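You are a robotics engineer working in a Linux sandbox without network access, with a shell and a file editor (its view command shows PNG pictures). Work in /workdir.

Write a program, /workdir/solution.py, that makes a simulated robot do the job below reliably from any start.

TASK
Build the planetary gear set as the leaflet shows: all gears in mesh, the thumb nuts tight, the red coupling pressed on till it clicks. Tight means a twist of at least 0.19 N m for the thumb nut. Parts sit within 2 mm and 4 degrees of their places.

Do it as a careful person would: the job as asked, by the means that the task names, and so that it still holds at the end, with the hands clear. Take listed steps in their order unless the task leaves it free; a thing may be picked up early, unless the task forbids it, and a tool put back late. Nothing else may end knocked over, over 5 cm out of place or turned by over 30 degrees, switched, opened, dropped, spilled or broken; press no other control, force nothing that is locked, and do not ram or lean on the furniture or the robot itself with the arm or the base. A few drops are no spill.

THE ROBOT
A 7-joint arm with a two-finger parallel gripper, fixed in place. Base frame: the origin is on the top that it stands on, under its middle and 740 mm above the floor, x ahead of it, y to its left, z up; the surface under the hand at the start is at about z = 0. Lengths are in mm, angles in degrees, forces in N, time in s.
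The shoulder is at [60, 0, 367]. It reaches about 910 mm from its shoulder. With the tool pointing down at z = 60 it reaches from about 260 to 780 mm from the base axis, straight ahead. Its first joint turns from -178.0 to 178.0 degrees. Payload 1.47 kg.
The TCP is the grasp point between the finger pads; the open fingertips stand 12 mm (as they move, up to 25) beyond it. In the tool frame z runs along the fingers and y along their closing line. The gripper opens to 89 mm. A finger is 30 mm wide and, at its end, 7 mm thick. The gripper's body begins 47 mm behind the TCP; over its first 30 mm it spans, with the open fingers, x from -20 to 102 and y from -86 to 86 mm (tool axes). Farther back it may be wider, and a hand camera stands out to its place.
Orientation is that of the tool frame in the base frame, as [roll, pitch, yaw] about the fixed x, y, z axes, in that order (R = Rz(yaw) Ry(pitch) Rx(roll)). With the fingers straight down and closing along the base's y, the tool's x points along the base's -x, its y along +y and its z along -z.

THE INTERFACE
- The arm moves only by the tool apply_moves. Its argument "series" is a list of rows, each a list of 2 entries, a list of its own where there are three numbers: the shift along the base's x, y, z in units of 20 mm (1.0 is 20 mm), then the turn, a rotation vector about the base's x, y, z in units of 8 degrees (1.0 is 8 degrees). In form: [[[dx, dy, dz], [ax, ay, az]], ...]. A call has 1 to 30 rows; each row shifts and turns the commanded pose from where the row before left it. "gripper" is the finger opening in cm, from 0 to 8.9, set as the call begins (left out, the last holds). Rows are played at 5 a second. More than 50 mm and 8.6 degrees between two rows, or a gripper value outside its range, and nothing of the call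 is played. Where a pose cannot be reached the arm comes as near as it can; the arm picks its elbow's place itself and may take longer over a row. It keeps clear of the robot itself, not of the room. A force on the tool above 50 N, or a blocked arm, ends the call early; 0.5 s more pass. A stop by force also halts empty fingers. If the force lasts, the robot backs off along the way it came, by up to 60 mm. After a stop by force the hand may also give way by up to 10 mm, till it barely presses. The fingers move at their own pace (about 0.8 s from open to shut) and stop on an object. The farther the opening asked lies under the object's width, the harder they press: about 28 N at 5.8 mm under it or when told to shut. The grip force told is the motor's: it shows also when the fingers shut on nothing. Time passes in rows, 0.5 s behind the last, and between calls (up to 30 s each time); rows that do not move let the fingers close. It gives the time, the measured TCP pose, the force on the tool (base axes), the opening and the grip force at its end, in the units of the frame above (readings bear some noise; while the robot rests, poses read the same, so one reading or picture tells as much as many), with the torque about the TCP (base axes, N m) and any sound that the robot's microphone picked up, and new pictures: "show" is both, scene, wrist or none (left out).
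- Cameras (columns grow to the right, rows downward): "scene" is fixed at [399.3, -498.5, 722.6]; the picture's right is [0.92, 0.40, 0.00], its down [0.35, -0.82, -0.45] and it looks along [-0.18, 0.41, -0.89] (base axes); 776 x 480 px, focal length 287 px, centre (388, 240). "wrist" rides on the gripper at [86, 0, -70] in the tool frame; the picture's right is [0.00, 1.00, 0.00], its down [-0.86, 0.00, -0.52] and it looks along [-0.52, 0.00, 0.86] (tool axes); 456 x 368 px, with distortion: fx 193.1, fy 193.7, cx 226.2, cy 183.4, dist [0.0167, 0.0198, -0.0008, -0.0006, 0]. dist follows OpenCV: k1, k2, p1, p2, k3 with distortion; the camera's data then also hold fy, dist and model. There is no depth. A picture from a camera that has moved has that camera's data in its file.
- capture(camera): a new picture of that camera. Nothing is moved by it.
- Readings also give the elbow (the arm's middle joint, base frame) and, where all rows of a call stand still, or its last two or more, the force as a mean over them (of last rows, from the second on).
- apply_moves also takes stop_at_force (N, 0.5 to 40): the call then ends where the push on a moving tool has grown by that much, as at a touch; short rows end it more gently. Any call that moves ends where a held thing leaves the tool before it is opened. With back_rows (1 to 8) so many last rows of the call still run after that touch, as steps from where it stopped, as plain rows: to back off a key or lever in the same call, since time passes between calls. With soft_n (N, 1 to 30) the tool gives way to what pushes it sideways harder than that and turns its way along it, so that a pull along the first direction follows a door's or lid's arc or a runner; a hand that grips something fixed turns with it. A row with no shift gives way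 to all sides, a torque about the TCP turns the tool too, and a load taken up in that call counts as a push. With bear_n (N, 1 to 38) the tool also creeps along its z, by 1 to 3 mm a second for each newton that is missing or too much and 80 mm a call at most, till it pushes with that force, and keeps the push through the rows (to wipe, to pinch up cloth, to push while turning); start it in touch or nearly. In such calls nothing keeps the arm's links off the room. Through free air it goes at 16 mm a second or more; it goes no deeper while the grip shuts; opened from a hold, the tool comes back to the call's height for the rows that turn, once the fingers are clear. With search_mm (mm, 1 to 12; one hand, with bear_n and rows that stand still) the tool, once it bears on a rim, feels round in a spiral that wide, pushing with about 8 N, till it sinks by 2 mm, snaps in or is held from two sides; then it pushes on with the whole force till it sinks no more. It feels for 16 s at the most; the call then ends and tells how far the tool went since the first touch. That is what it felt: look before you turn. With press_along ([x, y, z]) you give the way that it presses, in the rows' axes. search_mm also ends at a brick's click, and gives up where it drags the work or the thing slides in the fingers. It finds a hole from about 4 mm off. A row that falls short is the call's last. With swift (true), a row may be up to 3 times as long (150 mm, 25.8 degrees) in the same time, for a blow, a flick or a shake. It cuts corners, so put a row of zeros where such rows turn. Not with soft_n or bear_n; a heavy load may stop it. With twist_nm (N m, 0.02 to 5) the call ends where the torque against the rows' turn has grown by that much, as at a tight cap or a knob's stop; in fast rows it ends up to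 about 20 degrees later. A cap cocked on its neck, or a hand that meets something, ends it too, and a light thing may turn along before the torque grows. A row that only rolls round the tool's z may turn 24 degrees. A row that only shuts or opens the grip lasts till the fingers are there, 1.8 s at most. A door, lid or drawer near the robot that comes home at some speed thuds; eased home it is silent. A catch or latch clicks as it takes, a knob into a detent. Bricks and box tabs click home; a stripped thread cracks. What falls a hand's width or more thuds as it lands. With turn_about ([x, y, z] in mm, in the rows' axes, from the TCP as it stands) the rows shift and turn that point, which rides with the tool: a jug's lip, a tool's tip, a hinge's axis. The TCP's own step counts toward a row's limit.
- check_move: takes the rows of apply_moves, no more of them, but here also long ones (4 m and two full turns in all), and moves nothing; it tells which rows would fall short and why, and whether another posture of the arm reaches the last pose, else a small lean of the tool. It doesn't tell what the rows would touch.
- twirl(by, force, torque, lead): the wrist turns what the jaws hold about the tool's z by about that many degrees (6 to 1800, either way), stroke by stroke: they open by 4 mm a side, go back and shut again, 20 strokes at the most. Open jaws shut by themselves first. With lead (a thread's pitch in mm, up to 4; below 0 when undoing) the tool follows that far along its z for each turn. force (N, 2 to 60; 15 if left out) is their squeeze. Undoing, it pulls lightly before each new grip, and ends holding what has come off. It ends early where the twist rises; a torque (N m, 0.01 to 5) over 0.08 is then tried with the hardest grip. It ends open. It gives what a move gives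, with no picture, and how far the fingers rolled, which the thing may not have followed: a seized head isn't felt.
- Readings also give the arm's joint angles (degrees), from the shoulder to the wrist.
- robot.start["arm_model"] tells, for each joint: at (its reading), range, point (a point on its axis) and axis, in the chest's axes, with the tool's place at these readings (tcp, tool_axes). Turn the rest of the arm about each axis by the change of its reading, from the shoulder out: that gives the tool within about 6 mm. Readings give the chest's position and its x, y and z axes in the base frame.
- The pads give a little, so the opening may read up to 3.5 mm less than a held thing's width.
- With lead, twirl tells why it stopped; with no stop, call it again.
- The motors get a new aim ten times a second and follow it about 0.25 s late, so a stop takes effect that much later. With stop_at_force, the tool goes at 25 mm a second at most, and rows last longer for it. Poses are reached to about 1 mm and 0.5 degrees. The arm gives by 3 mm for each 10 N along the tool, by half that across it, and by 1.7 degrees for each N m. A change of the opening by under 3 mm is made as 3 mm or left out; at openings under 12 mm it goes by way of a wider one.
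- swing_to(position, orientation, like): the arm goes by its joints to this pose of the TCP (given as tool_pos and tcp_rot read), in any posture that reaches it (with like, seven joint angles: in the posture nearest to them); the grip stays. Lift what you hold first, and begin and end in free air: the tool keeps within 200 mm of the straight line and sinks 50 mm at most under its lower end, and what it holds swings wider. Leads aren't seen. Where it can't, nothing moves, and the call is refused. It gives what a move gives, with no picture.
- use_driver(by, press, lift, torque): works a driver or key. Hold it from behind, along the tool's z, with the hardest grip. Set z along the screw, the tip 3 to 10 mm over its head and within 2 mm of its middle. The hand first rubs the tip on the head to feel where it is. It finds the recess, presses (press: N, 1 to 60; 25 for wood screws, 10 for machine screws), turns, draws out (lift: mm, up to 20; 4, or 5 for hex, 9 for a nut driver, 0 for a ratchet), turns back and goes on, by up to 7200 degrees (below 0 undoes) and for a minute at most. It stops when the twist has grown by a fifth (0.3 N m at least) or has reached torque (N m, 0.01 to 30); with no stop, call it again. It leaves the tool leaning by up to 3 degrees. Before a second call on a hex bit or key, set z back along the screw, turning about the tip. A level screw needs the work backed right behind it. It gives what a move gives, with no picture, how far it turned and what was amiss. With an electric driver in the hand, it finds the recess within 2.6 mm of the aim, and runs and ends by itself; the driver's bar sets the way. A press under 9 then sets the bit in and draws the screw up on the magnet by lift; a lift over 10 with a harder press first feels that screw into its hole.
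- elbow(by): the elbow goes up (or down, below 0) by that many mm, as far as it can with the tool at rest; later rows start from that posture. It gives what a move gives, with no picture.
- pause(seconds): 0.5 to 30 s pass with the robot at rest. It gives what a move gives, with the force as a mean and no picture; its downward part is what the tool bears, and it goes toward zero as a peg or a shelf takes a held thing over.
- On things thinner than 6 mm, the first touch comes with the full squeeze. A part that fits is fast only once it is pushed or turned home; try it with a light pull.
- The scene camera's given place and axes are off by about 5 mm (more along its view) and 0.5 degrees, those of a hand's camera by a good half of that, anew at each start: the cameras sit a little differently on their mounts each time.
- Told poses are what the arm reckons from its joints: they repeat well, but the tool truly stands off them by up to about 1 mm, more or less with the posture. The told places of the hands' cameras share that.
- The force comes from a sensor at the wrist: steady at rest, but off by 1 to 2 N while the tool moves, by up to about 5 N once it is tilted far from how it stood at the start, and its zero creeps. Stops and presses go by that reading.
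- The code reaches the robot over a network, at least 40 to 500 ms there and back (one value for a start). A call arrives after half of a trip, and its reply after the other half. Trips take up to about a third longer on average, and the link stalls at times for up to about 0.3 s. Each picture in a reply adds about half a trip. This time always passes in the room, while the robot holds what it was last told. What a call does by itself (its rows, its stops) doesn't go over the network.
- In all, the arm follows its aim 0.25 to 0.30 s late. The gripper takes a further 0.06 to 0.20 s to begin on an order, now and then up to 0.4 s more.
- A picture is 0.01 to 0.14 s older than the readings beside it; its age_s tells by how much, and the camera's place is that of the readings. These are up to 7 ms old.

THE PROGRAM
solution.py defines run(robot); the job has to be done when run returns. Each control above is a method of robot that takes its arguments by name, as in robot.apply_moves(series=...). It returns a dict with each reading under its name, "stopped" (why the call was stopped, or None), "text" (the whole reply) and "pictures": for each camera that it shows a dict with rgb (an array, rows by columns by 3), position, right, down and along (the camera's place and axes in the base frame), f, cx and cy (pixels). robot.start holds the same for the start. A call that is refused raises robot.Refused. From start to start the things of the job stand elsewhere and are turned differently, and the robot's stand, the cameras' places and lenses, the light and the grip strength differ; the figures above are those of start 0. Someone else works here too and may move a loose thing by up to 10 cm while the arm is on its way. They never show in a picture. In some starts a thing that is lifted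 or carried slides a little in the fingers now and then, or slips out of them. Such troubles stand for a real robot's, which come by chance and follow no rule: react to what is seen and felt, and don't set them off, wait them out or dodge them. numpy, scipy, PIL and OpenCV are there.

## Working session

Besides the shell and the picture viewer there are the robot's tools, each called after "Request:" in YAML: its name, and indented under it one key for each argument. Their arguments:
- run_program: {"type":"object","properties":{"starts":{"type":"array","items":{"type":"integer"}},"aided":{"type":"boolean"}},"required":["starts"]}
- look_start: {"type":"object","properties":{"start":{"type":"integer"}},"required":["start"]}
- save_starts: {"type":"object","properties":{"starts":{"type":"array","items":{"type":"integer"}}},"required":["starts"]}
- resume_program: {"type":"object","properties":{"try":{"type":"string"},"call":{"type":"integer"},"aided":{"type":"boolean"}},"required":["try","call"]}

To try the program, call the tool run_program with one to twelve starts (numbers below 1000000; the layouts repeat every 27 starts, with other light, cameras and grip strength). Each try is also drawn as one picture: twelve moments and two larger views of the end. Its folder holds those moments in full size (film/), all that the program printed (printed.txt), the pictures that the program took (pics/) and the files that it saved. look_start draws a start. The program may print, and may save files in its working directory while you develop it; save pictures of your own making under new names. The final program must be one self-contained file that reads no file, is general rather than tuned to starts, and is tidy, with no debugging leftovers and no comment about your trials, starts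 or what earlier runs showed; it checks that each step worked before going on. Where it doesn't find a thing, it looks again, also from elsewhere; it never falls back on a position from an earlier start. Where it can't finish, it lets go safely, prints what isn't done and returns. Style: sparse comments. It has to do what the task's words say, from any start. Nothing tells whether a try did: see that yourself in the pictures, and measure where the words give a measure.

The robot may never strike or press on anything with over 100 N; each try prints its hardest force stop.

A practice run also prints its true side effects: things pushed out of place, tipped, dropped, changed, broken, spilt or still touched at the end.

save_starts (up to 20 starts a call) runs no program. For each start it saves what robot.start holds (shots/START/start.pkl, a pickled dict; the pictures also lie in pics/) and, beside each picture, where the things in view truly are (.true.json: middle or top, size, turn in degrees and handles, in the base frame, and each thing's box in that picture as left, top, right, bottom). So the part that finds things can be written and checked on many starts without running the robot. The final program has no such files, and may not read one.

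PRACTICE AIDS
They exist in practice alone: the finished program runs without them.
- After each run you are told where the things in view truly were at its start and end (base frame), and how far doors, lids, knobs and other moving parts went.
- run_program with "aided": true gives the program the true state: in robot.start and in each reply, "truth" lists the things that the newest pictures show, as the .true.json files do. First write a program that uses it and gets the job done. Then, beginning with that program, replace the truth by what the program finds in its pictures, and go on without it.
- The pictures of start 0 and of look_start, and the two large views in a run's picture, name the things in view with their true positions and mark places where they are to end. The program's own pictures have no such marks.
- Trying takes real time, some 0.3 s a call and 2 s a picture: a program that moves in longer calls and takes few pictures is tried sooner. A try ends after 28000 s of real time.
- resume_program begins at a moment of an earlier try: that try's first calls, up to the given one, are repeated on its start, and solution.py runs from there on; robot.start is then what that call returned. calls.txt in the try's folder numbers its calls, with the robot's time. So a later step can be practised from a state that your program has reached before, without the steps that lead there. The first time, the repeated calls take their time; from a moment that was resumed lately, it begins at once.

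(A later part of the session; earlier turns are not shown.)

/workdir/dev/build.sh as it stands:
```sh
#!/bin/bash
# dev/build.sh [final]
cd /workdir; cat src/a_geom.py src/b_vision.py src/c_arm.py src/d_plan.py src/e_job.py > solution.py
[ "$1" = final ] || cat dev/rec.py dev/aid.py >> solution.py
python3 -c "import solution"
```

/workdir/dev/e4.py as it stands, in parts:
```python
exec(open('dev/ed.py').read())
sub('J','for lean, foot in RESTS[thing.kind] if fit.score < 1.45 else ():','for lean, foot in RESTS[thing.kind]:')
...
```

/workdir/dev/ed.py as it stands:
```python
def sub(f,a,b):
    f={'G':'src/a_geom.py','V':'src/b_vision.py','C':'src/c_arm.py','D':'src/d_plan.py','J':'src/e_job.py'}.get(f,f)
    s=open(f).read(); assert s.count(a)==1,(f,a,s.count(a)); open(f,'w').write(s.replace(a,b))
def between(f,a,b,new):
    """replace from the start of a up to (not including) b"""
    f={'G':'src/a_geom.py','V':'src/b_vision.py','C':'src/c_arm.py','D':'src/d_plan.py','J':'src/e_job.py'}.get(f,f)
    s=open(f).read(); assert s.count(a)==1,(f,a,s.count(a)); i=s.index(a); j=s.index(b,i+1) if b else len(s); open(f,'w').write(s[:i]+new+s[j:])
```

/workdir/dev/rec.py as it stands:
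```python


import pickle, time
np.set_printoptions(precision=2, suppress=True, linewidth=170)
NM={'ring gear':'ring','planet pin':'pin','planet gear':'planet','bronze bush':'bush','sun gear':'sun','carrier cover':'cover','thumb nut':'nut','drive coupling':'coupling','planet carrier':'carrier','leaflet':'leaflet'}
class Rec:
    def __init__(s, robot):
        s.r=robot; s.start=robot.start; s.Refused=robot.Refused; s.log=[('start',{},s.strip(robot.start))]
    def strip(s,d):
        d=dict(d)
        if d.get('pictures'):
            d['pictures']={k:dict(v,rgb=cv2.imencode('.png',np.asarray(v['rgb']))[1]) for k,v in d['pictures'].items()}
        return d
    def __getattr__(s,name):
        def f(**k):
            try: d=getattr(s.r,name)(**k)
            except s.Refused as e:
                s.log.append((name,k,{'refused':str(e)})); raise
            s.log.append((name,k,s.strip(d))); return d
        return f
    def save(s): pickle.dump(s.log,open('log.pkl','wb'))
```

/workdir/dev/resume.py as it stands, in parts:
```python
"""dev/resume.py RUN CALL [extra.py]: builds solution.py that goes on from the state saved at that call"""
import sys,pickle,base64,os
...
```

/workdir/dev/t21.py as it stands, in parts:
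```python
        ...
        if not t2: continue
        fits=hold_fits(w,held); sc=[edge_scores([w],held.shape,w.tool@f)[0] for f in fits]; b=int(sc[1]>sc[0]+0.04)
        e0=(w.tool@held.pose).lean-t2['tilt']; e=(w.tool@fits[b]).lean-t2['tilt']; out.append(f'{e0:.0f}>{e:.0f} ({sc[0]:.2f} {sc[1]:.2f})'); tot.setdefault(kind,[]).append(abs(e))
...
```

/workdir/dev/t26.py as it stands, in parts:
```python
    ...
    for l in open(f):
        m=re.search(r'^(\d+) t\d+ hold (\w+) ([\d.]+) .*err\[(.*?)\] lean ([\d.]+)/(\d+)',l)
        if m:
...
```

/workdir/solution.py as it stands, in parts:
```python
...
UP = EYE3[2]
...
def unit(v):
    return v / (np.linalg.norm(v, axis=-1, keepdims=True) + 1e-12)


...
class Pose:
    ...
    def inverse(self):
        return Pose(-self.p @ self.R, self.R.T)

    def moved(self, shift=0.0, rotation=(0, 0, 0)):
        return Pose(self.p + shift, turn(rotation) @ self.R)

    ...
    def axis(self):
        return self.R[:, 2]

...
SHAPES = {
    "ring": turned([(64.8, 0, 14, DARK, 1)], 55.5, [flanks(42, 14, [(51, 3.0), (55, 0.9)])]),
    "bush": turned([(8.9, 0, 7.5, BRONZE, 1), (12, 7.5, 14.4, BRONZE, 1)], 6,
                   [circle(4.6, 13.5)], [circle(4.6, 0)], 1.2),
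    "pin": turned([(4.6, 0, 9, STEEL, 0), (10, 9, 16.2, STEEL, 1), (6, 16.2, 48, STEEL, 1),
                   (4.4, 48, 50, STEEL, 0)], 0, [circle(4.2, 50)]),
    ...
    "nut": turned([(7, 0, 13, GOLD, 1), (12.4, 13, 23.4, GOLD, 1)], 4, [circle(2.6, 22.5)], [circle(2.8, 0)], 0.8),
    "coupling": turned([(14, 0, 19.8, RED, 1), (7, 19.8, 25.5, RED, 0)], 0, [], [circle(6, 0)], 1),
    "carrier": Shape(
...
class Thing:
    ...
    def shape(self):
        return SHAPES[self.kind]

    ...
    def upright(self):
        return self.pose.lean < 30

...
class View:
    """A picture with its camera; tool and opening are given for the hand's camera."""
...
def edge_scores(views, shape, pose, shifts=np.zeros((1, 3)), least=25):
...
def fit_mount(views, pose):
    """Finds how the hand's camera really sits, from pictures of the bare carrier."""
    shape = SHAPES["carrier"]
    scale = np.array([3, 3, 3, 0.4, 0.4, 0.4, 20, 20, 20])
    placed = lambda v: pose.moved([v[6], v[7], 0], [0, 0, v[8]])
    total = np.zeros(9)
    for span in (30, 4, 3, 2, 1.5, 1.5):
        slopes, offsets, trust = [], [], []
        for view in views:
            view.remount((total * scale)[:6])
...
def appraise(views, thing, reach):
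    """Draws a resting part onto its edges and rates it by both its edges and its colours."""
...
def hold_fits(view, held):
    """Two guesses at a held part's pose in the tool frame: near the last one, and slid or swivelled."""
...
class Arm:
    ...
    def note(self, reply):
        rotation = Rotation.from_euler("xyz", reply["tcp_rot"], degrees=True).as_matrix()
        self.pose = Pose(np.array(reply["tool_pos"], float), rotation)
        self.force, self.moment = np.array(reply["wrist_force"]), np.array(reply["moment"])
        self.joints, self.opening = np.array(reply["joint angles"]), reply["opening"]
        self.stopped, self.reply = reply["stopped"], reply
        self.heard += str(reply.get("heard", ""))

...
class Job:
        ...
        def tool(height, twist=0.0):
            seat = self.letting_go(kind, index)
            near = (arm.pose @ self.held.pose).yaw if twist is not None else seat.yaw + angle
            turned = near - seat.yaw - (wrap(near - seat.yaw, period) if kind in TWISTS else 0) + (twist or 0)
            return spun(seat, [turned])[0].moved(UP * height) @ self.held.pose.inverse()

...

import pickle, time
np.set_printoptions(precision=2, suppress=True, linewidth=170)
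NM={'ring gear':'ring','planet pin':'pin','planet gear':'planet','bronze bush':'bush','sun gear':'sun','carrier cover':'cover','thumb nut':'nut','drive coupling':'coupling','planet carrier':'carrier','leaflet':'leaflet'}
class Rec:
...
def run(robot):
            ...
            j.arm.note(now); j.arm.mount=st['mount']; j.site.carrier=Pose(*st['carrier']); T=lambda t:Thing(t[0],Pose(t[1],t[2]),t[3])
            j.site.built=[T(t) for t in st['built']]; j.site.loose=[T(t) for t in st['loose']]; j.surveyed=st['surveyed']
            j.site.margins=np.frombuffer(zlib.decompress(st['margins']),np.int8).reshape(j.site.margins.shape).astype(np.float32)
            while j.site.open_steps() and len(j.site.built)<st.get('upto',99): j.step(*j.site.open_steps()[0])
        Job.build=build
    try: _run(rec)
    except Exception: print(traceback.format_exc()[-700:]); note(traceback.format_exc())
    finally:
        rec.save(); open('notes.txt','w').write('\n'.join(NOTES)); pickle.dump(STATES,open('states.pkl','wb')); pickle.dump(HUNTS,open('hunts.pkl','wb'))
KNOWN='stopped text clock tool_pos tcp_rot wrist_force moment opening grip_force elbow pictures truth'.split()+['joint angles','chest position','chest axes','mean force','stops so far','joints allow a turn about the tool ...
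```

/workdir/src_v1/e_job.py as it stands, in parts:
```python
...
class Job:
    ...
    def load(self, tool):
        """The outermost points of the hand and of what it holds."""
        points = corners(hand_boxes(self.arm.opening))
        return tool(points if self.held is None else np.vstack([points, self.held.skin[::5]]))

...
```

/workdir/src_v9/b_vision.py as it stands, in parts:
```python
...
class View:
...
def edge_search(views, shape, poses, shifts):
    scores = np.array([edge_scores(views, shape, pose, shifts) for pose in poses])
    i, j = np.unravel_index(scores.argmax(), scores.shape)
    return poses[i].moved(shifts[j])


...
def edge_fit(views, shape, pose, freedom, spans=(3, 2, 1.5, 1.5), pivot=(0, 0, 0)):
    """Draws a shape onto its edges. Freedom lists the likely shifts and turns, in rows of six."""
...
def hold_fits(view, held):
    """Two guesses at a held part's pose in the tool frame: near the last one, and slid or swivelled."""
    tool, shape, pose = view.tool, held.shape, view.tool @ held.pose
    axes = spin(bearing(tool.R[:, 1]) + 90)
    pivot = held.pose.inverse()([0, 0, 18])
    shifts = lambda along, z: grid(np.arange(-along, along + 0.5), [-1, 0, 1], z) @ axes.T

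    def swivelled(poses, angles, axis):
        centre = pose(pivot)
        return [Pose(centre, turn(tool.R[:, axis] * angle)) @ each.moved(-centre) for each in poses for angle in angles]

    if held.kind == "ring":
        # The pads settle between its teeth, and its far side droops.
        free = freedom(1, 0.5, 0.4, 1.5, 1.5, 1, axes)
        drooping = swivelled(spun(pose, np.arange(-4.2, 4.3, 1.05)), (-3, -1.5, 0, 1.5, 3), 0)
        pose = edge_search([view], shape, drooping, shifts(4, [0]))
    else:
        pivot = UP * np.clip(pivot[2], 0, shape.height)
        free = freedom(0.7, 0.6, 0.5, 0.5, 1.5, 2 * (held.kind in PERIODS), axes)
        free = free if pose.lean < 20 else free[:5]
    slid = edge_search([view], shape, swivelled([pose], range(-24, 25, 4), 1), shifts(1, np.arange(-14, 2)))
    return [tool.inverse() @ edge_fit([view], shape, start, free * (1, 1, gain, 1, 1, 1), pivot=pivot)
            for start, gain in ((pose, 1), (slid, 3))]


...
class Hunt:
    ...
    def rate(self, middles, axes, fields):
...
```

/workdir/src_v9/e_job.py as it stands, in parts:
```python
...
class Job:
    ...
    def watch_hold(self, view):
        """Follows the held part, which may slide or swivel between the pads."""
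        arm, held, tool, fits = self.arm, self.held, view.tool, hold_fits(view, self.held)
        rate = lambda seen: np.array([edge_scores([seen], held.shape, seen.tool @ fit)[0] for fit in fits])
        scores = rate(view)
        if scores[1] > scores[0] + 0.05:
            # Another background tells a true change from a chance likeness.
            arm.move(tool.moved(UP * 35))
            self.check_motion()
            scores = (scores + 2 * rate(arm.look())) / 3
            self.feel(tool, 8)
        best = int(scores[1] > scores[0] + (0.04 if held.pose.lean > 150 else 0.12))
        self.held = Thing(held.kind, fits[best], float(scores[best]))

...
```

```bash
cd /workdir && cat > dev/t27.py <<'EOF'
"""upright grasps: first looks at the hold, both fits against the truth"""
import pickle,sys,glob,re
exec(open('solution.py').read().split('\nimport pickle, time')[0])
np.set_printoptions(precision=1,suppress=True,linewidth=150)
NM={'ring gear':'ring','planet pin':'pin','planet gear':'planet','bronze bush':'bush','sun gear':'sun','thumb nut':'nut','drive coupling':'coupling','carrier cover':'cover'}
P=lambda d:Pose(np.array(d['tool_pos']),Rotation.from_euler('xyz',d['tcp_rot'],degrees=True).as_matrix())
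try: D=pickle.load(open('dev/upright.pkl','rb'))
except Exception:
    D=[]
    for f in sorted(glob.glob('runs/02[026]_start*/notes.txt')):
        N=[x for x in open(f).read().split('\n') if 'GRASP' in x or ' sight ' in x or ' hold ' in x]; l=None
        for i,(a,b) in enumerate(zip(N,N[1:])):
            m=re.search(r'lean ([\d.]+)/(\d+)',a)
            if ' sight ' in a and 'GRASP' in b and m and float(m[2])<2 and float(m[1])<2 and i+2<len(N) and ' hold ' in N[i+2]:
                l=l or pickle.load(open(f.replace('notes.txt','log.pkl'),'rb')); mount=pickle.load(open(f.replace('notes.txt','states.pkl'),'rb'))[-1]['mount']
                s,g,h=int(a.split()[0]),int(b.split()[0]),int(N[i+2].split()[0])
                H=[k for k in range(g+1,h+1) if (l[k][2].get('pictures') or {}).get('wrist')]
                if H: D.append((f.split('/')[1],h,a.split()[3],mount,l[s][2],l[g][2],[l[k][2] for k in H[:2]],N[i+2]))
    pickle.dump(D,open('dev/upright.pkl','wb'))
def V(d,mount):
    p=d['pictures']['wrist']; return View(dict(p,rgb=cv2.imdecode(p['rgb'],1)),mount,P(d),d['opening'])
OUT=[]
for run,h,kind,mount,ds,dg,H,line in D:
    if kind=='ring' or (len(sys.argv)>1 and kind not in sys.argv): continue
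    near=lambda d:min((t for t in d['truth'] if NM.get(t['name'])==kind),key=lambda t:np.linalg.norm(np.array(t['centre'])-P(d)([0,0,25 if d is not ds else 70])),default=None)
    v=V(ds,mount); t=near(ds)
    th=appraise([v],Thing(kind,Pose(np.array(t['centre'])-UP*SHAPES[kind].height/2)),3)
    pose=P(dg).inverse()@th.pose
    if abs(pose.axis[1])<0.7: pose=pose.moved(0,np.degrees(np.cross(pose.axis,unit(pose.axis*(1,0,1))))); pose.p[1]=0
    held=Thing(kind,pose); w=V(H[0],mount); t2=near(H[0])
    if not t2: continue
    fits=hold_fits(w,held); all3=[pose]+fits
    sc=[[edge_scores([u],held.shape,u.tool@f)[0] for f in all3] for u in [V(d,mount) for d in H]]
    le=[(w.tool@f).lean for f in all3]; er=[(w.tool@f)([0,0,held.shape.height/2])-t2['centre'] for f in all3]
    OUT.append((run,h,kind,sc,le,er,t2['tilt']))
    if max(abs(x-t2['tilt']) for x in le[:2])>3 or sc[0][2]>sc[0][1]+0.05 or np.abs(er[0]).max()>2.5:
        print(run,h,kind,'true',t2['tilt'],'lean',np.array(le),'sc',np.array(sc).ravel()*100//1,'err',*er)
pickle.dump(OUT,open('dev/upright_out.pkl','wb')); print(len(OUT))
EOF
time python3 dev/t27.py
```

```text
020_start55 211 sun true 0 lean [0.2 0.3 4.5] sc [53. 57. 64. 40. 50. 58.] err [-0.   0.1  0.5] [ 0.1 -0.2  0.5] [-0.  -0.3  0.6]
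020_start64 158 pin true 1 lean [0.2 0.1 7.9] sc [40. 43. 49. 52. 54. 45.] err [-0.2  0.4 -0.2] [-0.7  0.8 -0.1] [-2.5 -0.4  1.3]
020_start64 1040 nut true 0 lean [ 0.1  0.9 19.2] sc [59. 64. 72. 53. 63. 72.] err [-0.8 -0.6 -0.1] [-1.1 -0.2 -0.3] [-3.5 -1.7  0.8]
020_start67 139 pin true 3 lean [0.1 0.4 2.9] sc [45. 50. 57. 48. 51. 57.] err [ 0.  -1.8  0.2] [ 0.2 -1.3  0.2] [ 0.  -1.7 -7.5]
020_start68 262 sun true 0 lean [0.1 0.1 0.5] sc [33. 48. 57. 29. 41. 53.] err [ 0.8 -0.6 -0.1] [ 1.1 -0.  -0.1] [ 0.7  0.8 -1. ]
020_start68 564 nut true 1 lean [0.4 0.4 2.8] sc [44. 52. 61.] err [ 0.2  0.2 -0.2] [0.1 0.5 0.3] [2.2 1.  1.1]
020_start68 668 coupling true 0 lean [0.2 1.3 3.4] sc [59. 59. 67.] err [-0.6  0.5  0.7] [-0.3  0.9  0.6] [-1.5  0.9 -2.7]
020_start76 62 bush true 0 lean [ 0.5  0.6 16.4] sc [58. 58. 66. 56. 59. 70.] err [-0.7 -0.  -0.3] [-0.7  0.6 -0.2] [-0.8  0.8  1.1]
022_start101 125 pin true 5 lean [0.1 0.9 8. ] sc [45. 49. 60. 40. 52. 47.] err [1.4 0.2 0.1] [ 0.8  0.5 -0.4] [1.  1.2 0.3]
022_start101 233 sun true 0 lean [0.1 0.2 3.6] sc [50. 55. 49.] err [2.8 0.5 0.3] [2.9 0.5 0.1] [ 0.9  0.3 -1.6]
022_start103 63 bush true 1 lean [ 0.2  0.3 16.2] sc [59. 60. 70. 61. 60. 73.] err [-2.5  1.4 -1. ] [-2.5  1.6 -1. ] [-2.7  1.6 -0. ]
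022_start110 81 pin true 1 lean [0.2 0.6 5. ] sc [27. 34. 41.] err [-2.5  0.5  0.2] [-1.7  0.  -0.1] [-4.9  0.4 -0.9]
022_start110 132 pin true 0 lean [0.3 0.4 7.1] sc [45. 44. 52. 46. 46. 40.] err [-0.2 -0.5  0. ] [ 0.  -0.8 -0. ] [-2.1 -0.5  1.3]
022_start110 258 sun true 1 lean [ 0.4  0.3 19.8] sc [35. 38. 33.] err [ 2.9 -0.   0.4] [ 2.7 -0.2  0.6] [-2.5  1.  -3.7]
022_start112 87 bush true 0 lean [ 0.3  0.3 19.5] sc [67. 67. 74. 64. 63. 72.] err [-1.7 -0.4 -0. ] [-1.7 -0.6 -0.2] [-4.  -0.5 -3.6]
022_start112 167 pin true 1 lean [0.3 0.2 7.1] sc [40. 43. 52. 45. 49. 46.] err [-0.2 -0.4 -0.5] [-0.4 -0.1 -0.4] [-2.2 -0.1  1. ]
022_start112 194 pin true 0 lean [0.1 0.2 7.3] sc [36. 37. 42. 43. 44. 42.] err [0.1 0.4 0.1] [-0.1  0.6  0.2] [-2.   0.7  1.6]
022_start121 177 pin true 40 lean [40.  41.3 40.7] sc [12. 39. 61. 16. 37. 61.] err [ 1.2 -0.2 -1.6] [ 0.4 -0.8 -1.1] [-0.  -0.2 -0.1]
022_start121 292 sun true 0 lean [0.3 0.3 4.9] sc [35. 38. 45. 46. 45. 44.] err [0.4 0.5 0.4] [0.1 0.6 0.4] [2.5 1.6 0.6]
026_start135 102 pin true 1 lean [0.4 0.5 7.7] sc [34. 37. 43. 44. 48. 41.] err [ 0.6 -0.5  0.2] [ 0.4 -0.4  0.4] [-1.6  1.3  1.4]
026_start136 150 pin true 1 lean [0.1 0.9 0.5] sc [24. 28. 58.] err [-0.  -0.5  2. ] [ 0.4 -0.6  2.1] [-0.9 -0.9 -3.2]
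026_start136 218 planet true 0 lean [0.2 0.2 7. ] sc [49. 54. 59. 50. 52. 54.] err [ 0.1 -0.9 -0.3] [-0.  -0.4 -0.4] [ 0.2 -0.2 -2. ]
026_start136 651 coupling true 0 lean [0.3 0.4 3.8] sc [55. 54. 59.] err [ 1.4 -0.5  0.3] [ 1.4 -0.2  0.4] [ 1.4 -0.4  0.1]
026_start138 83 pin true 0 lean [0.  0.8 4.5] sc [40. 40. 49. 40. 40. 43.] err [-0.6  0.2 -0.1] [-0.2  0.1 -0.1] [-2.8 -0.3  0. ]
026_start138 141 pin true 1 lean [0.3 0.5 7.4] sc [37. 38. 45. 35. 37. 43.] err [-0.4  0.2 -0.4] [-0.4  0.1 -0.4] [-2.2  0.1  0.9]
026_start138 213 pin true 1 lean [0.1 0.8 7.1] sc [40. 45. 51. 54. 49. 45.] err [-0.9 -0.2 -0.7] [-0.3 -0.4 -0.8] [-2.7 -0.6  0.3]
026_start140 105 pin true 0 lean [ 0.3  0.5 11.2] sc [43. 45. 51. 46. 49. 54.] err [ 0.4  1.  -0.4] [ 0.9  0.5 -0.4] [-3.  -1.1  0.8]
026_start141 218 sun true 0 lean [0.2 0.5 4.2] sc [27. 41. 47.] err [ 0.8 -0.1  0.4] [1.1 0.5 0.2] [1.6 0.9 1.3]
026_start141 641 coupling true 0 lean [0.2 0.1 0.2] sc [51. 54. 61. 55. 61. 64.] err [0.6 0.3 0.3] [0.5 0.9 0.3] [-0.3  1.6 -0.6]
026_start142 159 planet true 0 lean [0.1 0.3 3.1] sc [45. 53. 59. 39. 52. 48.] err [-0.4  0.4 -0.7] [-0.7  1.1 -0.8] [-0.2  1.5 -0.5]
026_start145 62 bush true 0 lean [ 0.3  0.2 11.7] sc [39. 48. 54. 36. 50. 42.] err [-1.6 -0.7 -1. ] [-1.5 -1.3 -0.5] [ 1.2 -1.4 -1.9]
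026_start145 322 sun true 1 lean [0.4 0.6 4.8] sc [36. 51. 58.] err [-0.2  0.6  0.2] [-0.2  0.   0.4] [-0.   0.1  1.3]
026_start146 269 sun true 1 lean [0.1 0.6 4.7] sc [19. 40. 54. 40. 35. 40.] err [-1.1  0.7  3.8] [-0.8  1.   3.6] [0.9 1.8 1.1]
026_start147 272 nut true 0 lean [0.2 0.5 3.1] sc [54. 60. 66. 60. 62. 60.] err [0.3 0.1 0.4] [ 0.7 -0.   0.3] [ 0.3 -0.8 -0.8]
026_start153 211 sun true 0 lean [0.3 0.5 4.3] sc [46. 46. 55. 44. 45. 55.] err [0.5 0.7 0.5] [0.6 0.8 0.5] [0.4 0.7 1. ]
483
real	0m46.521s
user	0m43.151s
sys	0m3.331s
```

```bash
cd /workdir && python3 - <<'EOF'
exec(open('dev/ed.py').read())
sub('V','''"""Two guesses at a held part's pose in the tool frame: near the last one, and slid or swivelled."""''','''"""Three guesses at a held part's pose in the tool frame: near the last one, slid, and also swivelled."""''')
sub('V','''    slid = edge_search([view], shape, swivelled([pose], range(-24, 25, 4), 1), shifts(1, np.arange(-14, 2)))
    return [tool.inverse() @ edge_fit([view], shape, start, free * (1, 1, gain, 1, 1, 1), pivot=pivot)
            for start, gain in ((pose, 1), (slid, 3))]
''','''    slid = [edge_search([view], shape, swivelled([pose], angles, 1), shifts(1, np.arange(-14, 2)))
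            for angles in ([0], range(-24, 25, 4))]
    return [tool.inverse() @ edge_fit([view], shape, start, free * (1, 1, gain, 1, 1, 1), pivot=pivot)
            for start, gain in zip([pose, *slid], (1, 3, 3))]
''')
sub('J','''        scores = rate(view)
        if scores[1] > scores[0] + 0.05:
''','''        scores, doubts = rate(view), np.array([0, 0.08, 0.16] if held.pose.lean > 150 else [0, 0.12, 0.12])
        if (scores - doubts / 2).argmax():
''')
sub('J','''        best = int(scores[1] > scores[0] + (0.04 if held.pose.lean > 150 else 0.12))
''','''        best = (scores - doubts).argmax()
''')
EOF
diff -r src src_v9; dev/build.sh
python3 - <<'EOF'
s=open('/workdir/dev/t27.py').read()
s=s[:s.index("    if max(abs(x-t2")]+'''    S=np.array(sc)[:,1:]; S=S[0] if len(S)<2 else (S[0]+2*S[1])/3
    b=(S-([0,0.08,0.16] if held.pose.lean>150 else [0,.12,.12])).argmax()
    if b or abs(le[1+b]-t2['tilt'])>3 or np.abs(er[1+b]).max()>2.5:
        print(run,h,kind,'true',t2['tilt'],'pick',b,'lean',np.array(le),'sc',np.array(sc).ravel()*100//1,'err',er[0],er[1+b])
print(len(OUT))
'''
open('/workdir/dev/t28.py','w').write(s)
EOF
python3 dev/t28.py
```

```text
diff -r src/b_vision.py src_v9/b_vision.py
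359c359
<     """Three guesses at a held part's pose in the tool frame: near the last one, slid, and also swivelled."""
---
>     """Two guesses at a held part's pose in the tool frame: near the last one, and slid or swivelled."""
378,379c378
<     slid = [edge_search([view], shape, swivelled([pose], angles, 1), shifts(1, np.arange(-14, 2)))
<             for angles in ([0], range(-24, 25, 4))]
---
>     slid = edge_search([view], shape, swivelled([pose], range(-24, 25, 4), 1), shifts(1, np.arange(-14, 2)))
381c380
<             for start, gain in zip([pose, *slid], (1, 3, 3))]
---
>             for start, gain in ((pose, 1), (slid, 3))]
diff -r src/e_job.py src_v9/e_job.py
273,274c273,274
<         scores, doubts = rate(view), np.array([0, 0.08, 0.16] if held.pose.lean > 150 else [0, 0.12, 0.12])
<         if (scores - doubts / 2).argmax():
---
>         scores = rate(view)
>         if scores[1] > scores[0] + 0.05:
280c280
<         best = (scores - doubts).argmax()
---
>         best = int(scores[1] > scores[0] + (0.04 if held.pose.lean > 150 else 0.12))
020_start56 231 planet true 36 pick 0 lean [36.1 36.5 36.6 44.5] sc [33. 39. 39. 38. 36. 38. 38. 37.] err [-2.1 -0.9 -1.2] [-2.5 -1.1 -1.2]
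020_start56 645 coupling true 0 pick 0 lean [0.2 0.2 0.2 0.2] sc [72. 77. 77. 77.] err [-1.  -2.1  0.4] [-0.9 -2.7  0.2]
020_start68 262 sun true 0 pick 1 lean [0.1 0.1 0.5 0.5] sc [33. 48. 57. 57. 29. 41. 53. 53.] err [ 0.8 -0.6 -0.1] [ 0.7  0.8 -1. ]
022_start101 125 pin true 5 pick 0 lean [0.1 0.9 0.4 8. ] sc [45. 49. 55. 60. 40. 52. 45. 47.] err [1.4 0.2 0.1] [ 0.8  0.5 -0.4]
022_start101 233 sun true 0 pick 0 lean [0.1 0.2 0.6 3.6] sc [50. 55. 54. 49.] err [2.8 0.5 0.3] [2.9 0.5 0.1]
022_start110 258 sun true 1 pick 0 lean [ 0.4  0.3  0.5 19.8] sc [35. 38. 41. 33.] err [ 2.9 -0.   0.4] [ 2.7 -0.2  0.6]
022_start121 177 pin true 40 pick 1 lean [40.  41.3 40.7 40.7] sc [12. 39. 61. 61. 16. 37. 61. 61.] err [ 1.2 -0.2 -1.6] [-0.  -0.2 -0.1]
026_start136 150 pin true 1 pick 1 lean [0.1 0.9 0.5 0.5] sc [24. 28. 58. 58.] err [-0.  -0.5  2. ] [-0.9 -0.9 -3.2]
026_start146 269 sun true 1 pick 0 lean [0.1 0.6 0.2 4.7] sc [19. 40. 49. 54. 40. 35. 37. 40.] err [-1.1  0.7  3.8] [-0.8  1.   3.6]
483
```

```bash
cd /workdir && sed -i 's/b=int(sc\[1\]>sc\[0\]+0.04)/b=int((np.array(sc)-[0,.12,.12]).argmax())/' dev/t21.py && python3 dev/t21.py | tail -25; python3 dev/lint.py; (python3 dev/mock.py 3 | tail -3)
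```

```text
019_start46 305 sun sight 1.22 edge 0.43 err [-1.2 -1.3 -0. ] | -0>0 (0.44 0.46) 0>0 (0.44 0.45) 0>0 (0.39 0.45)
019_start46 373 sun sight 1.23 edge 0.45 err [-2.  -1.4 -0. ] | 1>2 (0.48 0.53) 0>1 (0.38 0.50)
019_start46 394 sun sight 1.18 edge 0.38 err [-2.1 -1.2  1. ] | 1>2 (0.47 0.48) 1>2 (0.46 0.48) 1>2 (0.48 0.48)
019_start46 425 sun sight 0.87 edge 0.30 err [24.4 13.9  1. ] | 119>129 (0.19 0.28) 151>151 (0.21 0.22)
019_start48 256 sun sight 1.33 edge 0.44 err [-0.9  1.1  1. ] | 1>0 (0.50 0.50)
019_start53 733 nut sight 0.13 edge 0.13 err [-25.6   1.4   0.5] | 1>-19 (0.30 0.43) 1>-19 (0.31 0.45) -1>-1 (0.43 0.45)
020_start61 158 pin sight 1.06 edge 0.44 err [ 0.7  1.7 -0.5] | 0>-0 (0.55 0.52) 0>0 (0.57 0.58)
020_start61 181 pin sight 0.89 edge 0.29 err [ 1.5 -0.7 -0.5] | 1>2 (0.31 0.34) 165>164 (0.42 0.45)
020_start61 343 sun sight 1.05 edge 0.36 err [-0.2  0.5 -0. ] | 1>0 (0.39 0.40) -2>-1 (0.42 0.41) -2>-2 (0.42 0.40)
020_start64 263 sun sight 1.24 edge 0.44 err [-1.2 -1.1  1. ] | 0>-0 (0.54 0.53) 0>0 (0.51 0.50) 1>-0 (0.50 0.51)
020_start64 299 sun sight 1.20 edge 0.45 err [-1.4  0.6 -0. ] | 1>1 (0.53 0.53) 1>0 (0.52 0.52) 1>1 (0.53 0.53)
020_start64 324 sun sight 1.27 edge 0.46 err [-1.   0.1 -0. ] | 0>1 (0.53 0.54) 0>0 (0.53 0.53) 1>-0 (0.50 0.51)
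020_start64 351 sun sight 1.27 edge 0.46 err [0.7 1.4 1. ] | 0>-0 (0.46 0.48) 0>-0 (0.49 0.48) 0>1 (0.42 0.46)
020_start64 382 sun sight 1.28 edge 0.45 err [-0.6 -1.2 -0. ] | 1>-0 (0.54 0.53) 1>-0 (0.53 0.53) 1>-0 (0.48 0.49)
020_start64 416 sun sight 1.19 edge 0.43 err [-0.5  1.1  1. ] | 1>2 (0.46 0.45) 1>2 (0.47 0.46) 1>1 (0.40 0.44)
020_start64 478 sun sight 1.32 edge 0.45 err [-0.   0.2 -0. ] | 1>1 (0.50 0.46) 1>1 (0.49 0.48)
020_start64 534 sun sight 1.28 edge 0.43 err [-0.8  0.6  1. ] | 1>1 (0.45 0.48) 1>1 (0.47 0.48)
020_start64 626 sun sight 1.33 edge 0.47 err [-0.1  0.9 -0. ] | 2>2 (0.53 0.54) -2>-1 (0.49 0.50) -2>-1 (0.48 0.52)
020_start64 680 sun sight 1.24 edge 0.45 err [-2.5  0.5 -0. ] | -0>0 (0.43 0.44) 1>1 (0.32 0.37)
020_start64 702 sun sight 1.26 edge 0.41 err [-0.7 -0.5  1. ] | 1>0 (0.43 0.47) 1>0 (0.44 0.50) 1>0 (0.48 0.48)
020_start64 733 sun sight 1.29 edge 0.43 err [-0.2 -0.5 -0. ] | 0>-0 (0.54 0.53) 0>-0 (0.53 0.52) -1>-0 (0.48 0.51)
020_start76 142 pin sight 1.26 edge 0.56 err [-0.3  0.3 -0.5] | 0>-1 (0.61 0.61) -0>-1 (0.50 0.52)
020_start76 164 pin sight 0.47 edge 0.47 err [-17.4   0.9  -0.5] | 0>1 (0.41 0.36) 165>165 (0.26 0.40) 165>173 (0.30 0.42)
020_start76 551 nut sight 1.43 edge 0.52 err [-1.3 -0.5  0.5] | 0>-0 (0.57 0.61) 0>-0 (0.60 0.65)
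{'sun': (np.float64(5.1), 2, 64), 'nut': (np.float64(4.5), 2, 10), 'pin': (np.float64(30.1), 14, 37), 'planet': (np.float64(0.8), 0, 2), 'bush': (np.float64(38.4), 1, 3)}
long lines 0
== 3 14
The gear set is built.
   cpu 31 clock 943 calls 595 pics 72: sun r220 cost -0 tilt 15 lean 0; cover r789 cost 35 tilt 30 lean 0; setdown cover 0; coupling r769 cost 10 tilt 20 lean 0
```

```bash
cd /workdir && cat src/a_geom.py src/c_arm.py
```

```text
"""Builds the planetary gear set in the leaflet's order. Units: mm, degrees, N."""
from dataclasses import dataclass, field
from functools import cache, cached_property
from itertools import product

import cv2
import numpy as np
from scipy.spatial.transform import Rotation

RANDOM = np.random.default_rng(0)
EYE3 = np.eye(3)
UP = EYE3[2]


class Trouble(Exception):
    """A step did not work out."""


class Slip(Trouble):
    """A part has left the fingers."""


# A picture that shows too little can leave a fit with nothing to work on.
MISHAPS = (Trouble, ValueError, IndexError)


# ---------------------------------------------------------------- geometry

def turn(vector):
    return Rotation.from_rotvec(np.radians(vector)).as_matrix()


def turn_between(a, b):
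    return np.degrees(Rotation.from_matrix(b @ a.T).as_rotvec())


def spin(angle):
    return turn([0, 0, angle])


def wrap(angle, period=360.0):
    return (angle + period / 2) % period - period / 2


def bearing(v):
    return float(np.degrees(np.arctan2(v[1], v[0])))


def polar(radius, angle, z=0.0):
    a = np.radians(angle)
    return np.stack(np.broadcast_arrays(radius * np.cos(a), radius * np.sin(a), z), -1)


def unit(v):
    return v / (np.linalg.norm(v, axis=-1, keepdims=True) + 1e-12)


def level_gap(a, b):
    return np.linalg.norm((np.asarray(a) - b)[..., :2], axis=-1)


def ramp(x, zero, one):
    return np.clip((x - zero) / (one - zero), 0, 1).astype(np.float32)


def grid(*axes):
    return np.stack(np.meshgrid(*axes, indexing="ij"), -1).reshape(-1, len(axes)).astype(float)


def disc(radius, step):
    ticks = np.arange(-(radius // step), radius // step + 1) * step
    points = grid(ticks, ticks, [0])
    return points[np.linalg.norm(points, axis=1) <= radius + 1e-6]


def tilting(axis):
    """The shortest turn from upright to an axis."""
    return spin(bearing(axis)) @ turn([0, np.degrees(np.arccos(np.clip(axis[2], -1, 1))), 0]) @ spin(-bearing(axis))


def spread(rows, count):
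    return rows[np.linspace(0, len(rows) - 1, count).astype(int)]


@dataclass
class Pose:
    p: np.ndarray
    R: np.ndarray = field(default_factory=lambda: EYE3)

    def __call__(self, points):
        return np.asarray(points, float) @ self.R.T + self.p

    def __matmul__(self, other):
        return Pose(self(other.p), self.R @ other.R)

    def inverse(self):
        return Pose(-self.p @ self.R, self.R.T)

    def moved(self, shift=0.0, rotation=(0, 0, 0)):
        return Pose(self.p + shift, turn(rotation) @ self.R)

    @property
    def axis(self):
        return self.R[:, 2]

    @property
    def yaw(self):
        return bearing(self.R[:, 1]) - 90

    @property
    def lean(self):
        return float(np.degrees(np.arccos(np.clip(self.R[2, 2], -1, 1))))


# ---------------------------------------------------------------- the parts

STEEL, DARK, GOLD, BRONZE, RED, BLUE, BENCH = range(7)
FLOOR_Z, SEAT_Z, POST_Z, STUD_Z = 14.0, 21.5, 47.0, 65.0
# The robot's own pedestal (radius) and the plate on it.
PEDESTAL = 110.0
PLATE = grid(np.linspace(-137, 137, 35), np.linspace(-128, 213, 43), [65, 82, 100])
PIN_SPOTS = polar(33.75, np.array([90.0, 210.0, 330.0]))
POST_SPOTS = polar(36.0, np.array([30.0, 150.0, 270.0]))
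TEETH = {"ring": 42, "planet": 15, "sun": 12}


def circle(radius, z, at=(0, 0, 0)):
    """Edge samples: rows of point and tangent."""
    angles = np.linspace(0, 360, int(np.clip(radius * 3, 20, 72)), endpoint=False)
    return np.hstack([polar(radius, angles, z) + at, polar(1.0, angles + 90)])


def flanks(count, z, profile):
    """Edge samples on tooth flanks; the profile lists radius and half width."""
    profile = np.array(profile, float)
    one = np.c_[(profile[1:] + profile[:-1]) / 2, np.full(len(profile) - 1, z),
                unit(np.diff(profile, axis=0)), np.zeros(len(profile) - 1)]
    tooth = np.vstack([one, one * [1, -1, 1, 1, -1, 1]]).reshape(-1, 3)
    return np.vstack([(tooth @ spin(360 * k / count).T).reshape(-1, 6) for k in range(count)])


def ridges(count, radius, *heights):
    """Edge samples along the tips of teeth."""
    points = np.vstack([polar(radius, np.arange(count) * 360 / count, z) for z in heights])
    return np.hstack([points, np.tile(UP, (len(points), 1))])


def rectangle(x, y, z, corner):
    """Edge samples on a rectangle, from its half sizes."""
    sides = [np.array([[a, along, z, 0, 1, 0] for along in np.linspace(corner - b, b - corner, b // 5)])
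             for a, b in ((x, y), (y, x)) * 2]
    return np.vstack([(side.reshape(-1, 3) @ spin(90 * k).T).reshape(-1, 6) for k, side in enumerate(sides)])


class Shape:
    """Upright cylinders (x, y, radius, bottom, top, bore, colour, smooth), sharp edges,
    edges that show only from the side or below, and other shapes that stand in front."""

    def __init__(self, solids, edges, under=(), screens=()):
        self.solids = np.array(solids, float).reshape(-1, 8)
        self.edges, self.under, self.screens = np.vstack(edges), under, screens
        self.radius = float((np.hypot(*self.solids[:, :2].T) + self.solids[:, 2]).max())
        self.height = float(self.solids[:, 4].max())

    def plus(self, other, pose):
        solids = other.solids.copy()
        solids[:, :2] = pose(solids[:, :3] * [1, 1, 0])[:, :2]
        solids[:, 3:5] += pose.p[2]
        edges = np.hstack([pose(other.edges[:, :3]), other.edges[:, 3:] @ pose.R.T])
        return Shape(np.vstack([self.solids, solids]), [self.edges, edges])

    def behind(self, other, pose):
        """This shape, partly hidden by another whose own edges do not count."""
        return Shape(self.solids, [self.edges], self.under, [*self.screens, (other, pose)])

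    def cast(self, eye, rays):
        """First hit of each ray: how far along it, which solid, and the normal there."""
        x, y, radius, bottom, top, bore = self.solids.T[:6, :, None]
        ox, oy = eye[0] - x, eye[1] - y
        dx, dy, dz = rays.T
        dz = np.where(abs(dz) < 1e-9, 1e-9, dz)
        a, b = dx * dx + dy * dy + 1e-12, ox * dx + oy * dy

        def crossing(r):
            square_root = np.sqrt(np.maximum(b * b - a * (ox * ox + oy * oy - r * r), 0))
            return (-b - square_root) / a, (-b + square_root) / a

        (near, far), (bore_near, bore_far) = crossing(radius), crossing(bore)
        low, high = (bottom - eye[2]) / dz, (top - eye[2]) / dz
        cap = np.minimum(low, high)
        enter, leave = np.maximum(near, cap), np.minimum(far, np.maximum(low, high))
        inside = (bore_near < enter) & (enter < bore_far)
        enter = np.where(inside, bore_far, enter)
        enter = np.where(enter < leave, enter, np.inf)
        which, each = enter.argmin(0), np.arange(len(rays))
        depth = enter[which, each]
        t = np.where(np.isfinite(depth), depth, 0)
        normal = unit(np.c_[ox[which, 0] + t * dx, oy[which, 0] + t * dy, 0 * t])
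        on_cap = depth == cap[which, each]
        normal[on_cap] = -np.sign(dz[on_cap, None]) * UP
        normal[inside[which, each]] = 0
        return depth, which, normal

    def outline(self, eye):
        """The edges and flank contours that an eye (in the shape's frame) sees."""
        rows = [self.edges] + [edges for edges in self.under if eye[2] < edges[0, 2] + 0.45 * np.hypot(*eye[:2])]
        for x, y, radius, bottom, top, _, _, smooth in self.solids:
            away = eye[:2] - (x, y)
            if smooth and np.hypot(*away) > 1.5 * radius:
                half = np.degrees(np.arccos(radius / np.hypot(*away)))
                steep = np.hypot(*away) / np.linalg.norm([*away, eye[2] - top])
                heights = np.linspace(bottom, top, int((top - bottom) * steep / 1.5) + 2)[1:-1]
                for side in (-half, half):
                    points = polar(radius, bearing(away) + side, heights) + (x, y, 0)
                    rows.append(np.hstack([points, np.tile(UP, (len(points), 1))]))
        rows = np.vstack(rows)
        rays = rows[:, :3] - eye
        depths = [self.cast(eye, rays)[0]]
        depths += [other.cast(pose.inverse()(eye), rays @ pose.R)[0] for other, pose in self.screens]
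        return rows[np.min(depths, 0) > 1 - 0.8 / np.linalg.norm(rays, axis=1)]

    @cached_property
    def skin(self):
        """Points spread over the surface."""
        points = [self.edges[:, :3]]
        for x, y, radius, bottom, top, bore in self.solids[:, :6]:
            inner = bore if bore > 20 else 0
            rounds = [(radius, z) for z in np.linspace(bottom, top, int((top - bottom) / 4) + 2)]
            rounds += [(r, z) for r in np.arange(inner, radius, 6) for z in (bottom, top)]
            points += [polar(r, np.linspace(0, 360, int(np.clip(r * 3, 1, 90)), endpoint=False), z) + (x, y, 0)
                       for r, z in rounds]
        return np.vstack(points)


def turned(steps, bore=0.0, edges=(), under=(), bevel=0.0):
    """A round part from its steps (radius, bottom, top, colour, smooth); its foot may have a bevel."""
    rims = [circle(r, max(z, bevel)) for r, bottom, top, _, smooth in steps if smooth for z in (bottom, top)]
    return Shape([(0, 0, r, max(bottom, bevel / 2), top, bore, colour, smooth)
                  for r, bottom, top, colour, smooth in steps], rims + list(edges), under)


PLANET_TOOTH = [(16.2, 1.9), (18.6, 1.6), (21, 0.5)]
SUN_TOOTH = [(12.4, 1.9), (14.8, 1.7), (17.2, 0.5)]
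SHAPES = {
    "ring": turned([(64.8, 0, 14, DARK, 1)], 55.5, [flanks(42, 14, [(51, 3.0), (55, 0.9)])]),
    "bush": turned([(8.9, 0, 7.5, BRONZE, 1), (12, 7.5, 14.4, BRONZE, 1)], 6,
                   [circle(4.6, 13.5)], [circle(4.6, 0)], 1.2),
    "pin": turned([(4.6, 0, 9, STEEL, 0), (10, 9, 16.2, STEEL, 1), (6, 16.2, 48, STEEL, 1),
                   (4.4, 48, 50, STEEL, 0)], 0, [circle(4.2, 50)]),
    "planet": turned([(17.5, 0, 14, STEEL, 0), (11, 14, 24.6, STEEL, 1)], 7,
                     [circle(6, 23.8), flanks(15, 14, PLANET_TOOTH)],
                     [circle(6, 0), flanks(15, 0, PLANET_TOOTH), ridges(15, 21, 3, 7, 11)]),
    "sun": turned([(4.5, 0, 10, STEEL, 1), (14.5, 10, 24, DARK, 0), (6, 24, 67.5, STEEL, 1),
                   (4.6, 67.5, 69, STEEL, 0)], 0, [flanks(12, 24, SUN_TOOTH)],
                  [flanks(12, 10, SUN_TOOTH), ridges(12, 17.3, 13, 17, 21)], 0.8),
    "cover": turned([(45.6, 0, 6, BLUE, 1), (15, 6, 17.6, BLUE, 1)], 7,
                    [circle(6.1, 16.8)] + [circle(6.4, 6, at) for at in PIN_SPOTS]
                    + [circle(3.5, 6, at) for at in POST_SPOTS]),
    "nut": turned([(7, 0, 13, GOLD, 1), (12.4, 13, 23.4, GOLD, 1)], 4, [circle(2.6, 22.5)], [circle(2.8, 0)], 0.8),
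    "coupling": turned([(14, 0, 19.8, RED, 1), (7, 19.8, 25.5, RED, 0)], 0, [], [circle(6, 0)], 1),
    "carrier": Shape(
        [(0, 0, 72, 0, FLOOR_Z, 0, DARK, 0), (0, 0, 70, FLOOR_Z, SEAT_Z, 57, DARK, 0),
         (0, 0, 70, SEAT_Z, 25.5, 66.5, DARK, 0)]
        + [(*at[:2], 7.9, FLOOR_Z, POST_Z, 0, DARK, 1) for at in POST_SPOTS]
        + [(*at[:2], 3, POST_Z, STUD_Z, 0, STEEL, 0) for at in POST_SPOTS],
        [rectangle(72, 72, FLOOR_Z, 14), circle(9.05, FLOOR_Z), circle(57, SEAT_Z)]
        + [circle(4.87, FLOOR_Z, at) for at in PIN_SPOTS]
        + [circle(7.7, POST_Z, at) for at in POST_SPOTS]),
    "rack": Shape([(x, 0, 19.5, 0, 14, 0, STEEL, 0) for x in range(-75, 76, 15)], [rectangle(95, 20, 14, 1)]),
}
COUNTS = {"ring": 1, "bush": 1, "pin": 3, "planet": 3, "sun": 1, "cover": 1, "nut": 3, "coupling": 1}
STEPS = [(kind, index) for kind, count in COUNTS.items() for index in range(count)]
# The turn after which a part looks the same.
PERIODS = {"ring": 360 / 42, "planet": 24.0, "sun": 30.0, "cover": 120.0, "carrier": 360.0}
# How a part can rest on the bench: the lean of its axis and the height of its foot's middle.
RESTS = {"ring": [(0, 0)], "cover": [(0, 0)], "bush": [(0, 0), (180, 15), (90, 12), (70, 8.5)],
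         "pin": [(0, 0), (97, 11.5)], "planet": [(0, 0), (180, 25), (90, 21), (130, 24)],
         "sun": [(0, 0), (0, 5), (104, 22.3)], "nut": [(0, 0), (180, 24), (90, 12.5), (68, 6.5)],
         "coupling": [(0, 0), (180, 26), (90, 14)]}


@dataclass(eq=False)
class Thing:
    kind: str
    pose: Pose
    score: float = 0.0
    stray: bool = False

    @property
    def shape(self):
        return SHAPES[self.kind]

    @property
    def middle(self):
        return self.pose([0, 0, min(self.shape.height / 2, 25)])

    @property
    def upright(self):
        return self.pose.lean < 30

    @property
    def lying(self):
        return 30 <= self.pose.lean < 160

    @property
    def skin(self):
        return self.pose(self.shape.skin)

    def gaps(self, points):
        """The distances of points from the cylinder around the part."""
        local, half = self.pose.inverse()(points), self.shape.height / 2
        beside = np.hypot(*local[:, :2].T) - np.hypot(*self.shape.skin[:, :2].T).max()
        return np.hypot(np.maximum(beside, 0), np.maximum(abs(local[:, 2] - half) - half, 0))

    def settled(self):
        """The part after it has tipped over its lowest point into the nearest rest."""
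        lean, foot = min(RESTS[self.kind], key=lambda rest: abs(rest[0] - self.pose.lean))
        pivot = self.skin[self.skin[:, 2].argmin()]
        tipping = turn(polar(lean - self.pose.lean, bearing(self.pose.axis) + 90))
        pose = Pose(pivot, tipping) @ self.pose.moved(-pivot)
        return Thing(self.kind, Pose(pose.p * (1, 1, 0) + UP * foot, pose.R), 1.2)


# ---------------------------------------------------------------- the arm

FINGERS_DOWN = np.diag([1.0, -1.0, -1.0])
STILL = [[0, 0, 0], [0, 0, 0]]


def hand_pose(p, heading, tilt=0.0):
    """Fingers down, the camera toward the heading, the fingertips tilted toward it."""
    return Pose(np.array(p, float), spin(heading) @ turn([0, -tilt, 0]) @ FINGERS_DOWN)


def heading_of(pose):
    return bearing(pose.R[:, 1]) + 90


def line(a, b, step=40.0, angle=8.0):
    shift, rotation = b.p - a.p, turn_between(a.R, b.R)
    count = int(max(np.linalg.norm(shift) / step, np.linalg.norm(rotation) / angle)) + 1
    return [a.moved(shift * k / count, rotation * k / count) for k in range(1, count + 1)]


class Arm:
    def __init__(self, robot):
        self.robot, self.mount, self.heard = robot, np.zeros(6), ""
        self.note(robot.start)
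        model = robot.start["arm_model"]
        chest = Pose(np.array(robot.start["chest position"]), np.array(robot.start["chest axes"]).T)
        self.links = (chest(model["point"]), np.array(model["axis"]) @ chest.R.T, np.array(model["at"]))
        self.link_tool = Pose(chest(model["tcp"]), self.pose.R)
        self.limits = np.array(model["range"])
        self.shoulder = self.links[0][1]

    def note(self, reply):
        rotation = Rotation.from_euler("xyz", reply["tcp_rot"], degrees=True).as_matrix()
        self.pose = Pose(np.array(reply["tool_pos"], float), rotation)
        self.force, self.moment = np.array(reply["wrist_force"]), np.array(reply["moment"])
        self.joints, self.opening = np.array(reply["joint angles"]), reply["opening"]
        self.stopped, self.reply = reply["stopped"], reply
        self.heard += str(reply.get("heard", ""))

    def call(self, name, **arguments):
        try:
            self.note(getattr(self.robot, name)(**arguments))
        except self.robot.Refused as refusal:
            raise Trouble(f"{name} was refused: {refusal}") from refusal

    def azimuth(self, p):
        return bearing(p - self.shoulder)

    def radius(self, p):
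        return float(level_gap(p, self.shoulder))

    def spare_reach(self, pose):
        """How much farther the arm could stretch toward this pose."""
        wrist = pose.inverse()(self.shoulder) + (0, 0, 246.8)
        return 648.5 - float(np.hypot(wrist[2], np.hypot(*wrist[:2]) - 76))

    def plain_posture(self, pose):
        """Joint angles for a pose, with the elbow straight above the line to the hand."""
        azimuth = self.azimuth(pose.p)
        q = np.array([azimuth, 20, 0, 110, 0, 50, wrap(azimuth - heading_of(pose))])
        for _ in range(80):
            frame, points, axes = Pose(np.zeros(3)), [], []
            for point, axis, angle in zip(*self.links[:2], q - self.links[2]):
                points.append(frame(point))
                axes.append(frame.R @ axis)
                rotation = turn(axis * angle)
                frame = frame @ Pose(point - rotation @ point, rotation)
            tool = frame @ self.link_tool
            error = np.r_[pose.p - tool.p, 300 * np.radians(turn_between(tool.R, pose.R))]
            if np.linalg.norm(error) < 0.1:
                break
            slopes = np.vstack([np.cross(axes, tool.p - points).T, 300 * np.array(axes).T])
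            slopes[:, 2] = 0
            step = np.degrees(slopes.T @ np.linalg.solve(slopes @ slopes.T + 25 * np.eye(6), error))
            q = np.clip(q + step * min(1, 15 / abs(step).max()), *self.limits.T)
        return q

    def swing(self, pose):
        angles = Rotation.from_matrix(pose.R).as_euler("xyz", degrees=True)
        self.call("swing_to", position=pose.p.tolist(), orientation=angles.tolist(),
                  like=self.plain_posture(pose).tolist())
        if np.linalg.norm(pose.p - self.pose.p) > 20:
            raise Trouble(f"the swing ended early: {self.stopped}")

    def arc(self, a, b, step=45.0):
        """Poses from a to b that go round the base and keep the last joint in its range."""
        def parts(pose):
            azimuth, heading = self.azimuth(pose.p), heading_of(pose)
            return (np.array([self.radius(pose.p), azimuth, pose.p[2], wrap(heading - azimuth)]),
                    spin(-heading) @ pose.R)

        (first, tilted), (last, tilt) = parts(a), parts(b)
        rotation = turn_between(tilted, tilt)

        def between(share):
            radius, azimuth, z, roll = first + (last - first) * share
            return Pose(polar(radius, azimuth, z) + self.shoulder * (1, 1, 0),
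                        spin(azimuth + roll) @ turn(rotation * share) @ tilted)

        fine = [between(share) for share in np.linspace(0, 1, 9)]
        count = int(8 * max(max(np.linalg.norm(v.p - u.p) / step, np.linalg.norm(turn_between(u.R, v.R)) / 8.2)
                            for u, v in zip(fine, fine[1:]))) + 1
        return [between(k / count) for k in range(1, count + 1)]

    def rows(self, poses):
        return [[((b.p - a.p) / 20).tolist(), (turn_between(a.R, b.R) / 8).tolist()]
                for a, b in zip([self.pose] + poses, poses)]

    def can_follow(self, poses):
        rows = self.rows(poses[::-1][::len(poses) // 25 + 1][::-1])
        return "every row is in reach" in self.robot.check_move(series=rows)["text"]

    def follow(self, poses, **options):
        """Plays a path; tells whether it ran to its end."""
        rows = self.rows([pose for a, b in zip([self.pose] + poses, poses) for pose in line(a, b, 48, 8.4)])
        for first in range(0, len(rows), 30):
            self.call("apply_moves", series=rows[first:first + 30], **options)
            if self.stopped:
                return False
        return True

    def move(self, pose, step=40.0, **options):
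        return self.follow(line(self.pose, pose, step), **options)

    def settle(self, pose, within=0.5):
        for _ in range(3):
            there = (np.linalg.norm(pose.p - self.pose.p) < within
                     and np.linalg.norm(turn_between(self.pose.R, pose.R)) < 0.5)
            if there or not self.move(pose, stop_at_force=10):
                break

    def roll(self, angle, step=22.0, after=0, **options):
        """Turns the upright hand on the spot, after so many rows of rest."""
        count = int(abs(angle) / step) + 1
        row = [[0, 0, 0], [0, 0, angle / count / 8]]
        self.call("apply_moves", series=[STILL] * after + [row] * count, **options)

    def wait(self, rows=1, **options):
        self.call("apply_moves", series=[STILL] * rows, **options)

    def grip(self, opening):
        self.wait(gripper=float(np.clip(opening / 10, 0, 8.9)))

    def look(self):
        self.wait(show="wrist")
        return View(self.reply["pictures"]["wrist"], self.mount, self.pose, self.opening)
```

```bash
cd /workdir && cp -r src src_v10 && dev/build.sh final && python3 dev/lint.py; wc -l solution.py; grep -n -E "open\(|pickle|truth|print\(" solution.py
```

```text
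long lines 0
2156 solution.py
1115:    def footprint(self, inside, *outsides):
1131:        pose, score = self.footprint(row(200, 6, 50, 120), row(200, -6, -14), grid([-245, -222, 222, 245], [8], [0]))
1136:        pose, _ = self.footprint(row(90, -12, 0, 12), row(90, -28), row(90, 28), grid([-110, 110], [-30, 0, 30], [0]))
2081:                print(trouble)
2129:                print(f"{kind}: {trouble}")
2153:        print("The gear set is built.")
2155:        print(f"Stopped: {trouble}. Not done:", ", ".join(kind for kind, _ in job.site.open_steps()))
```

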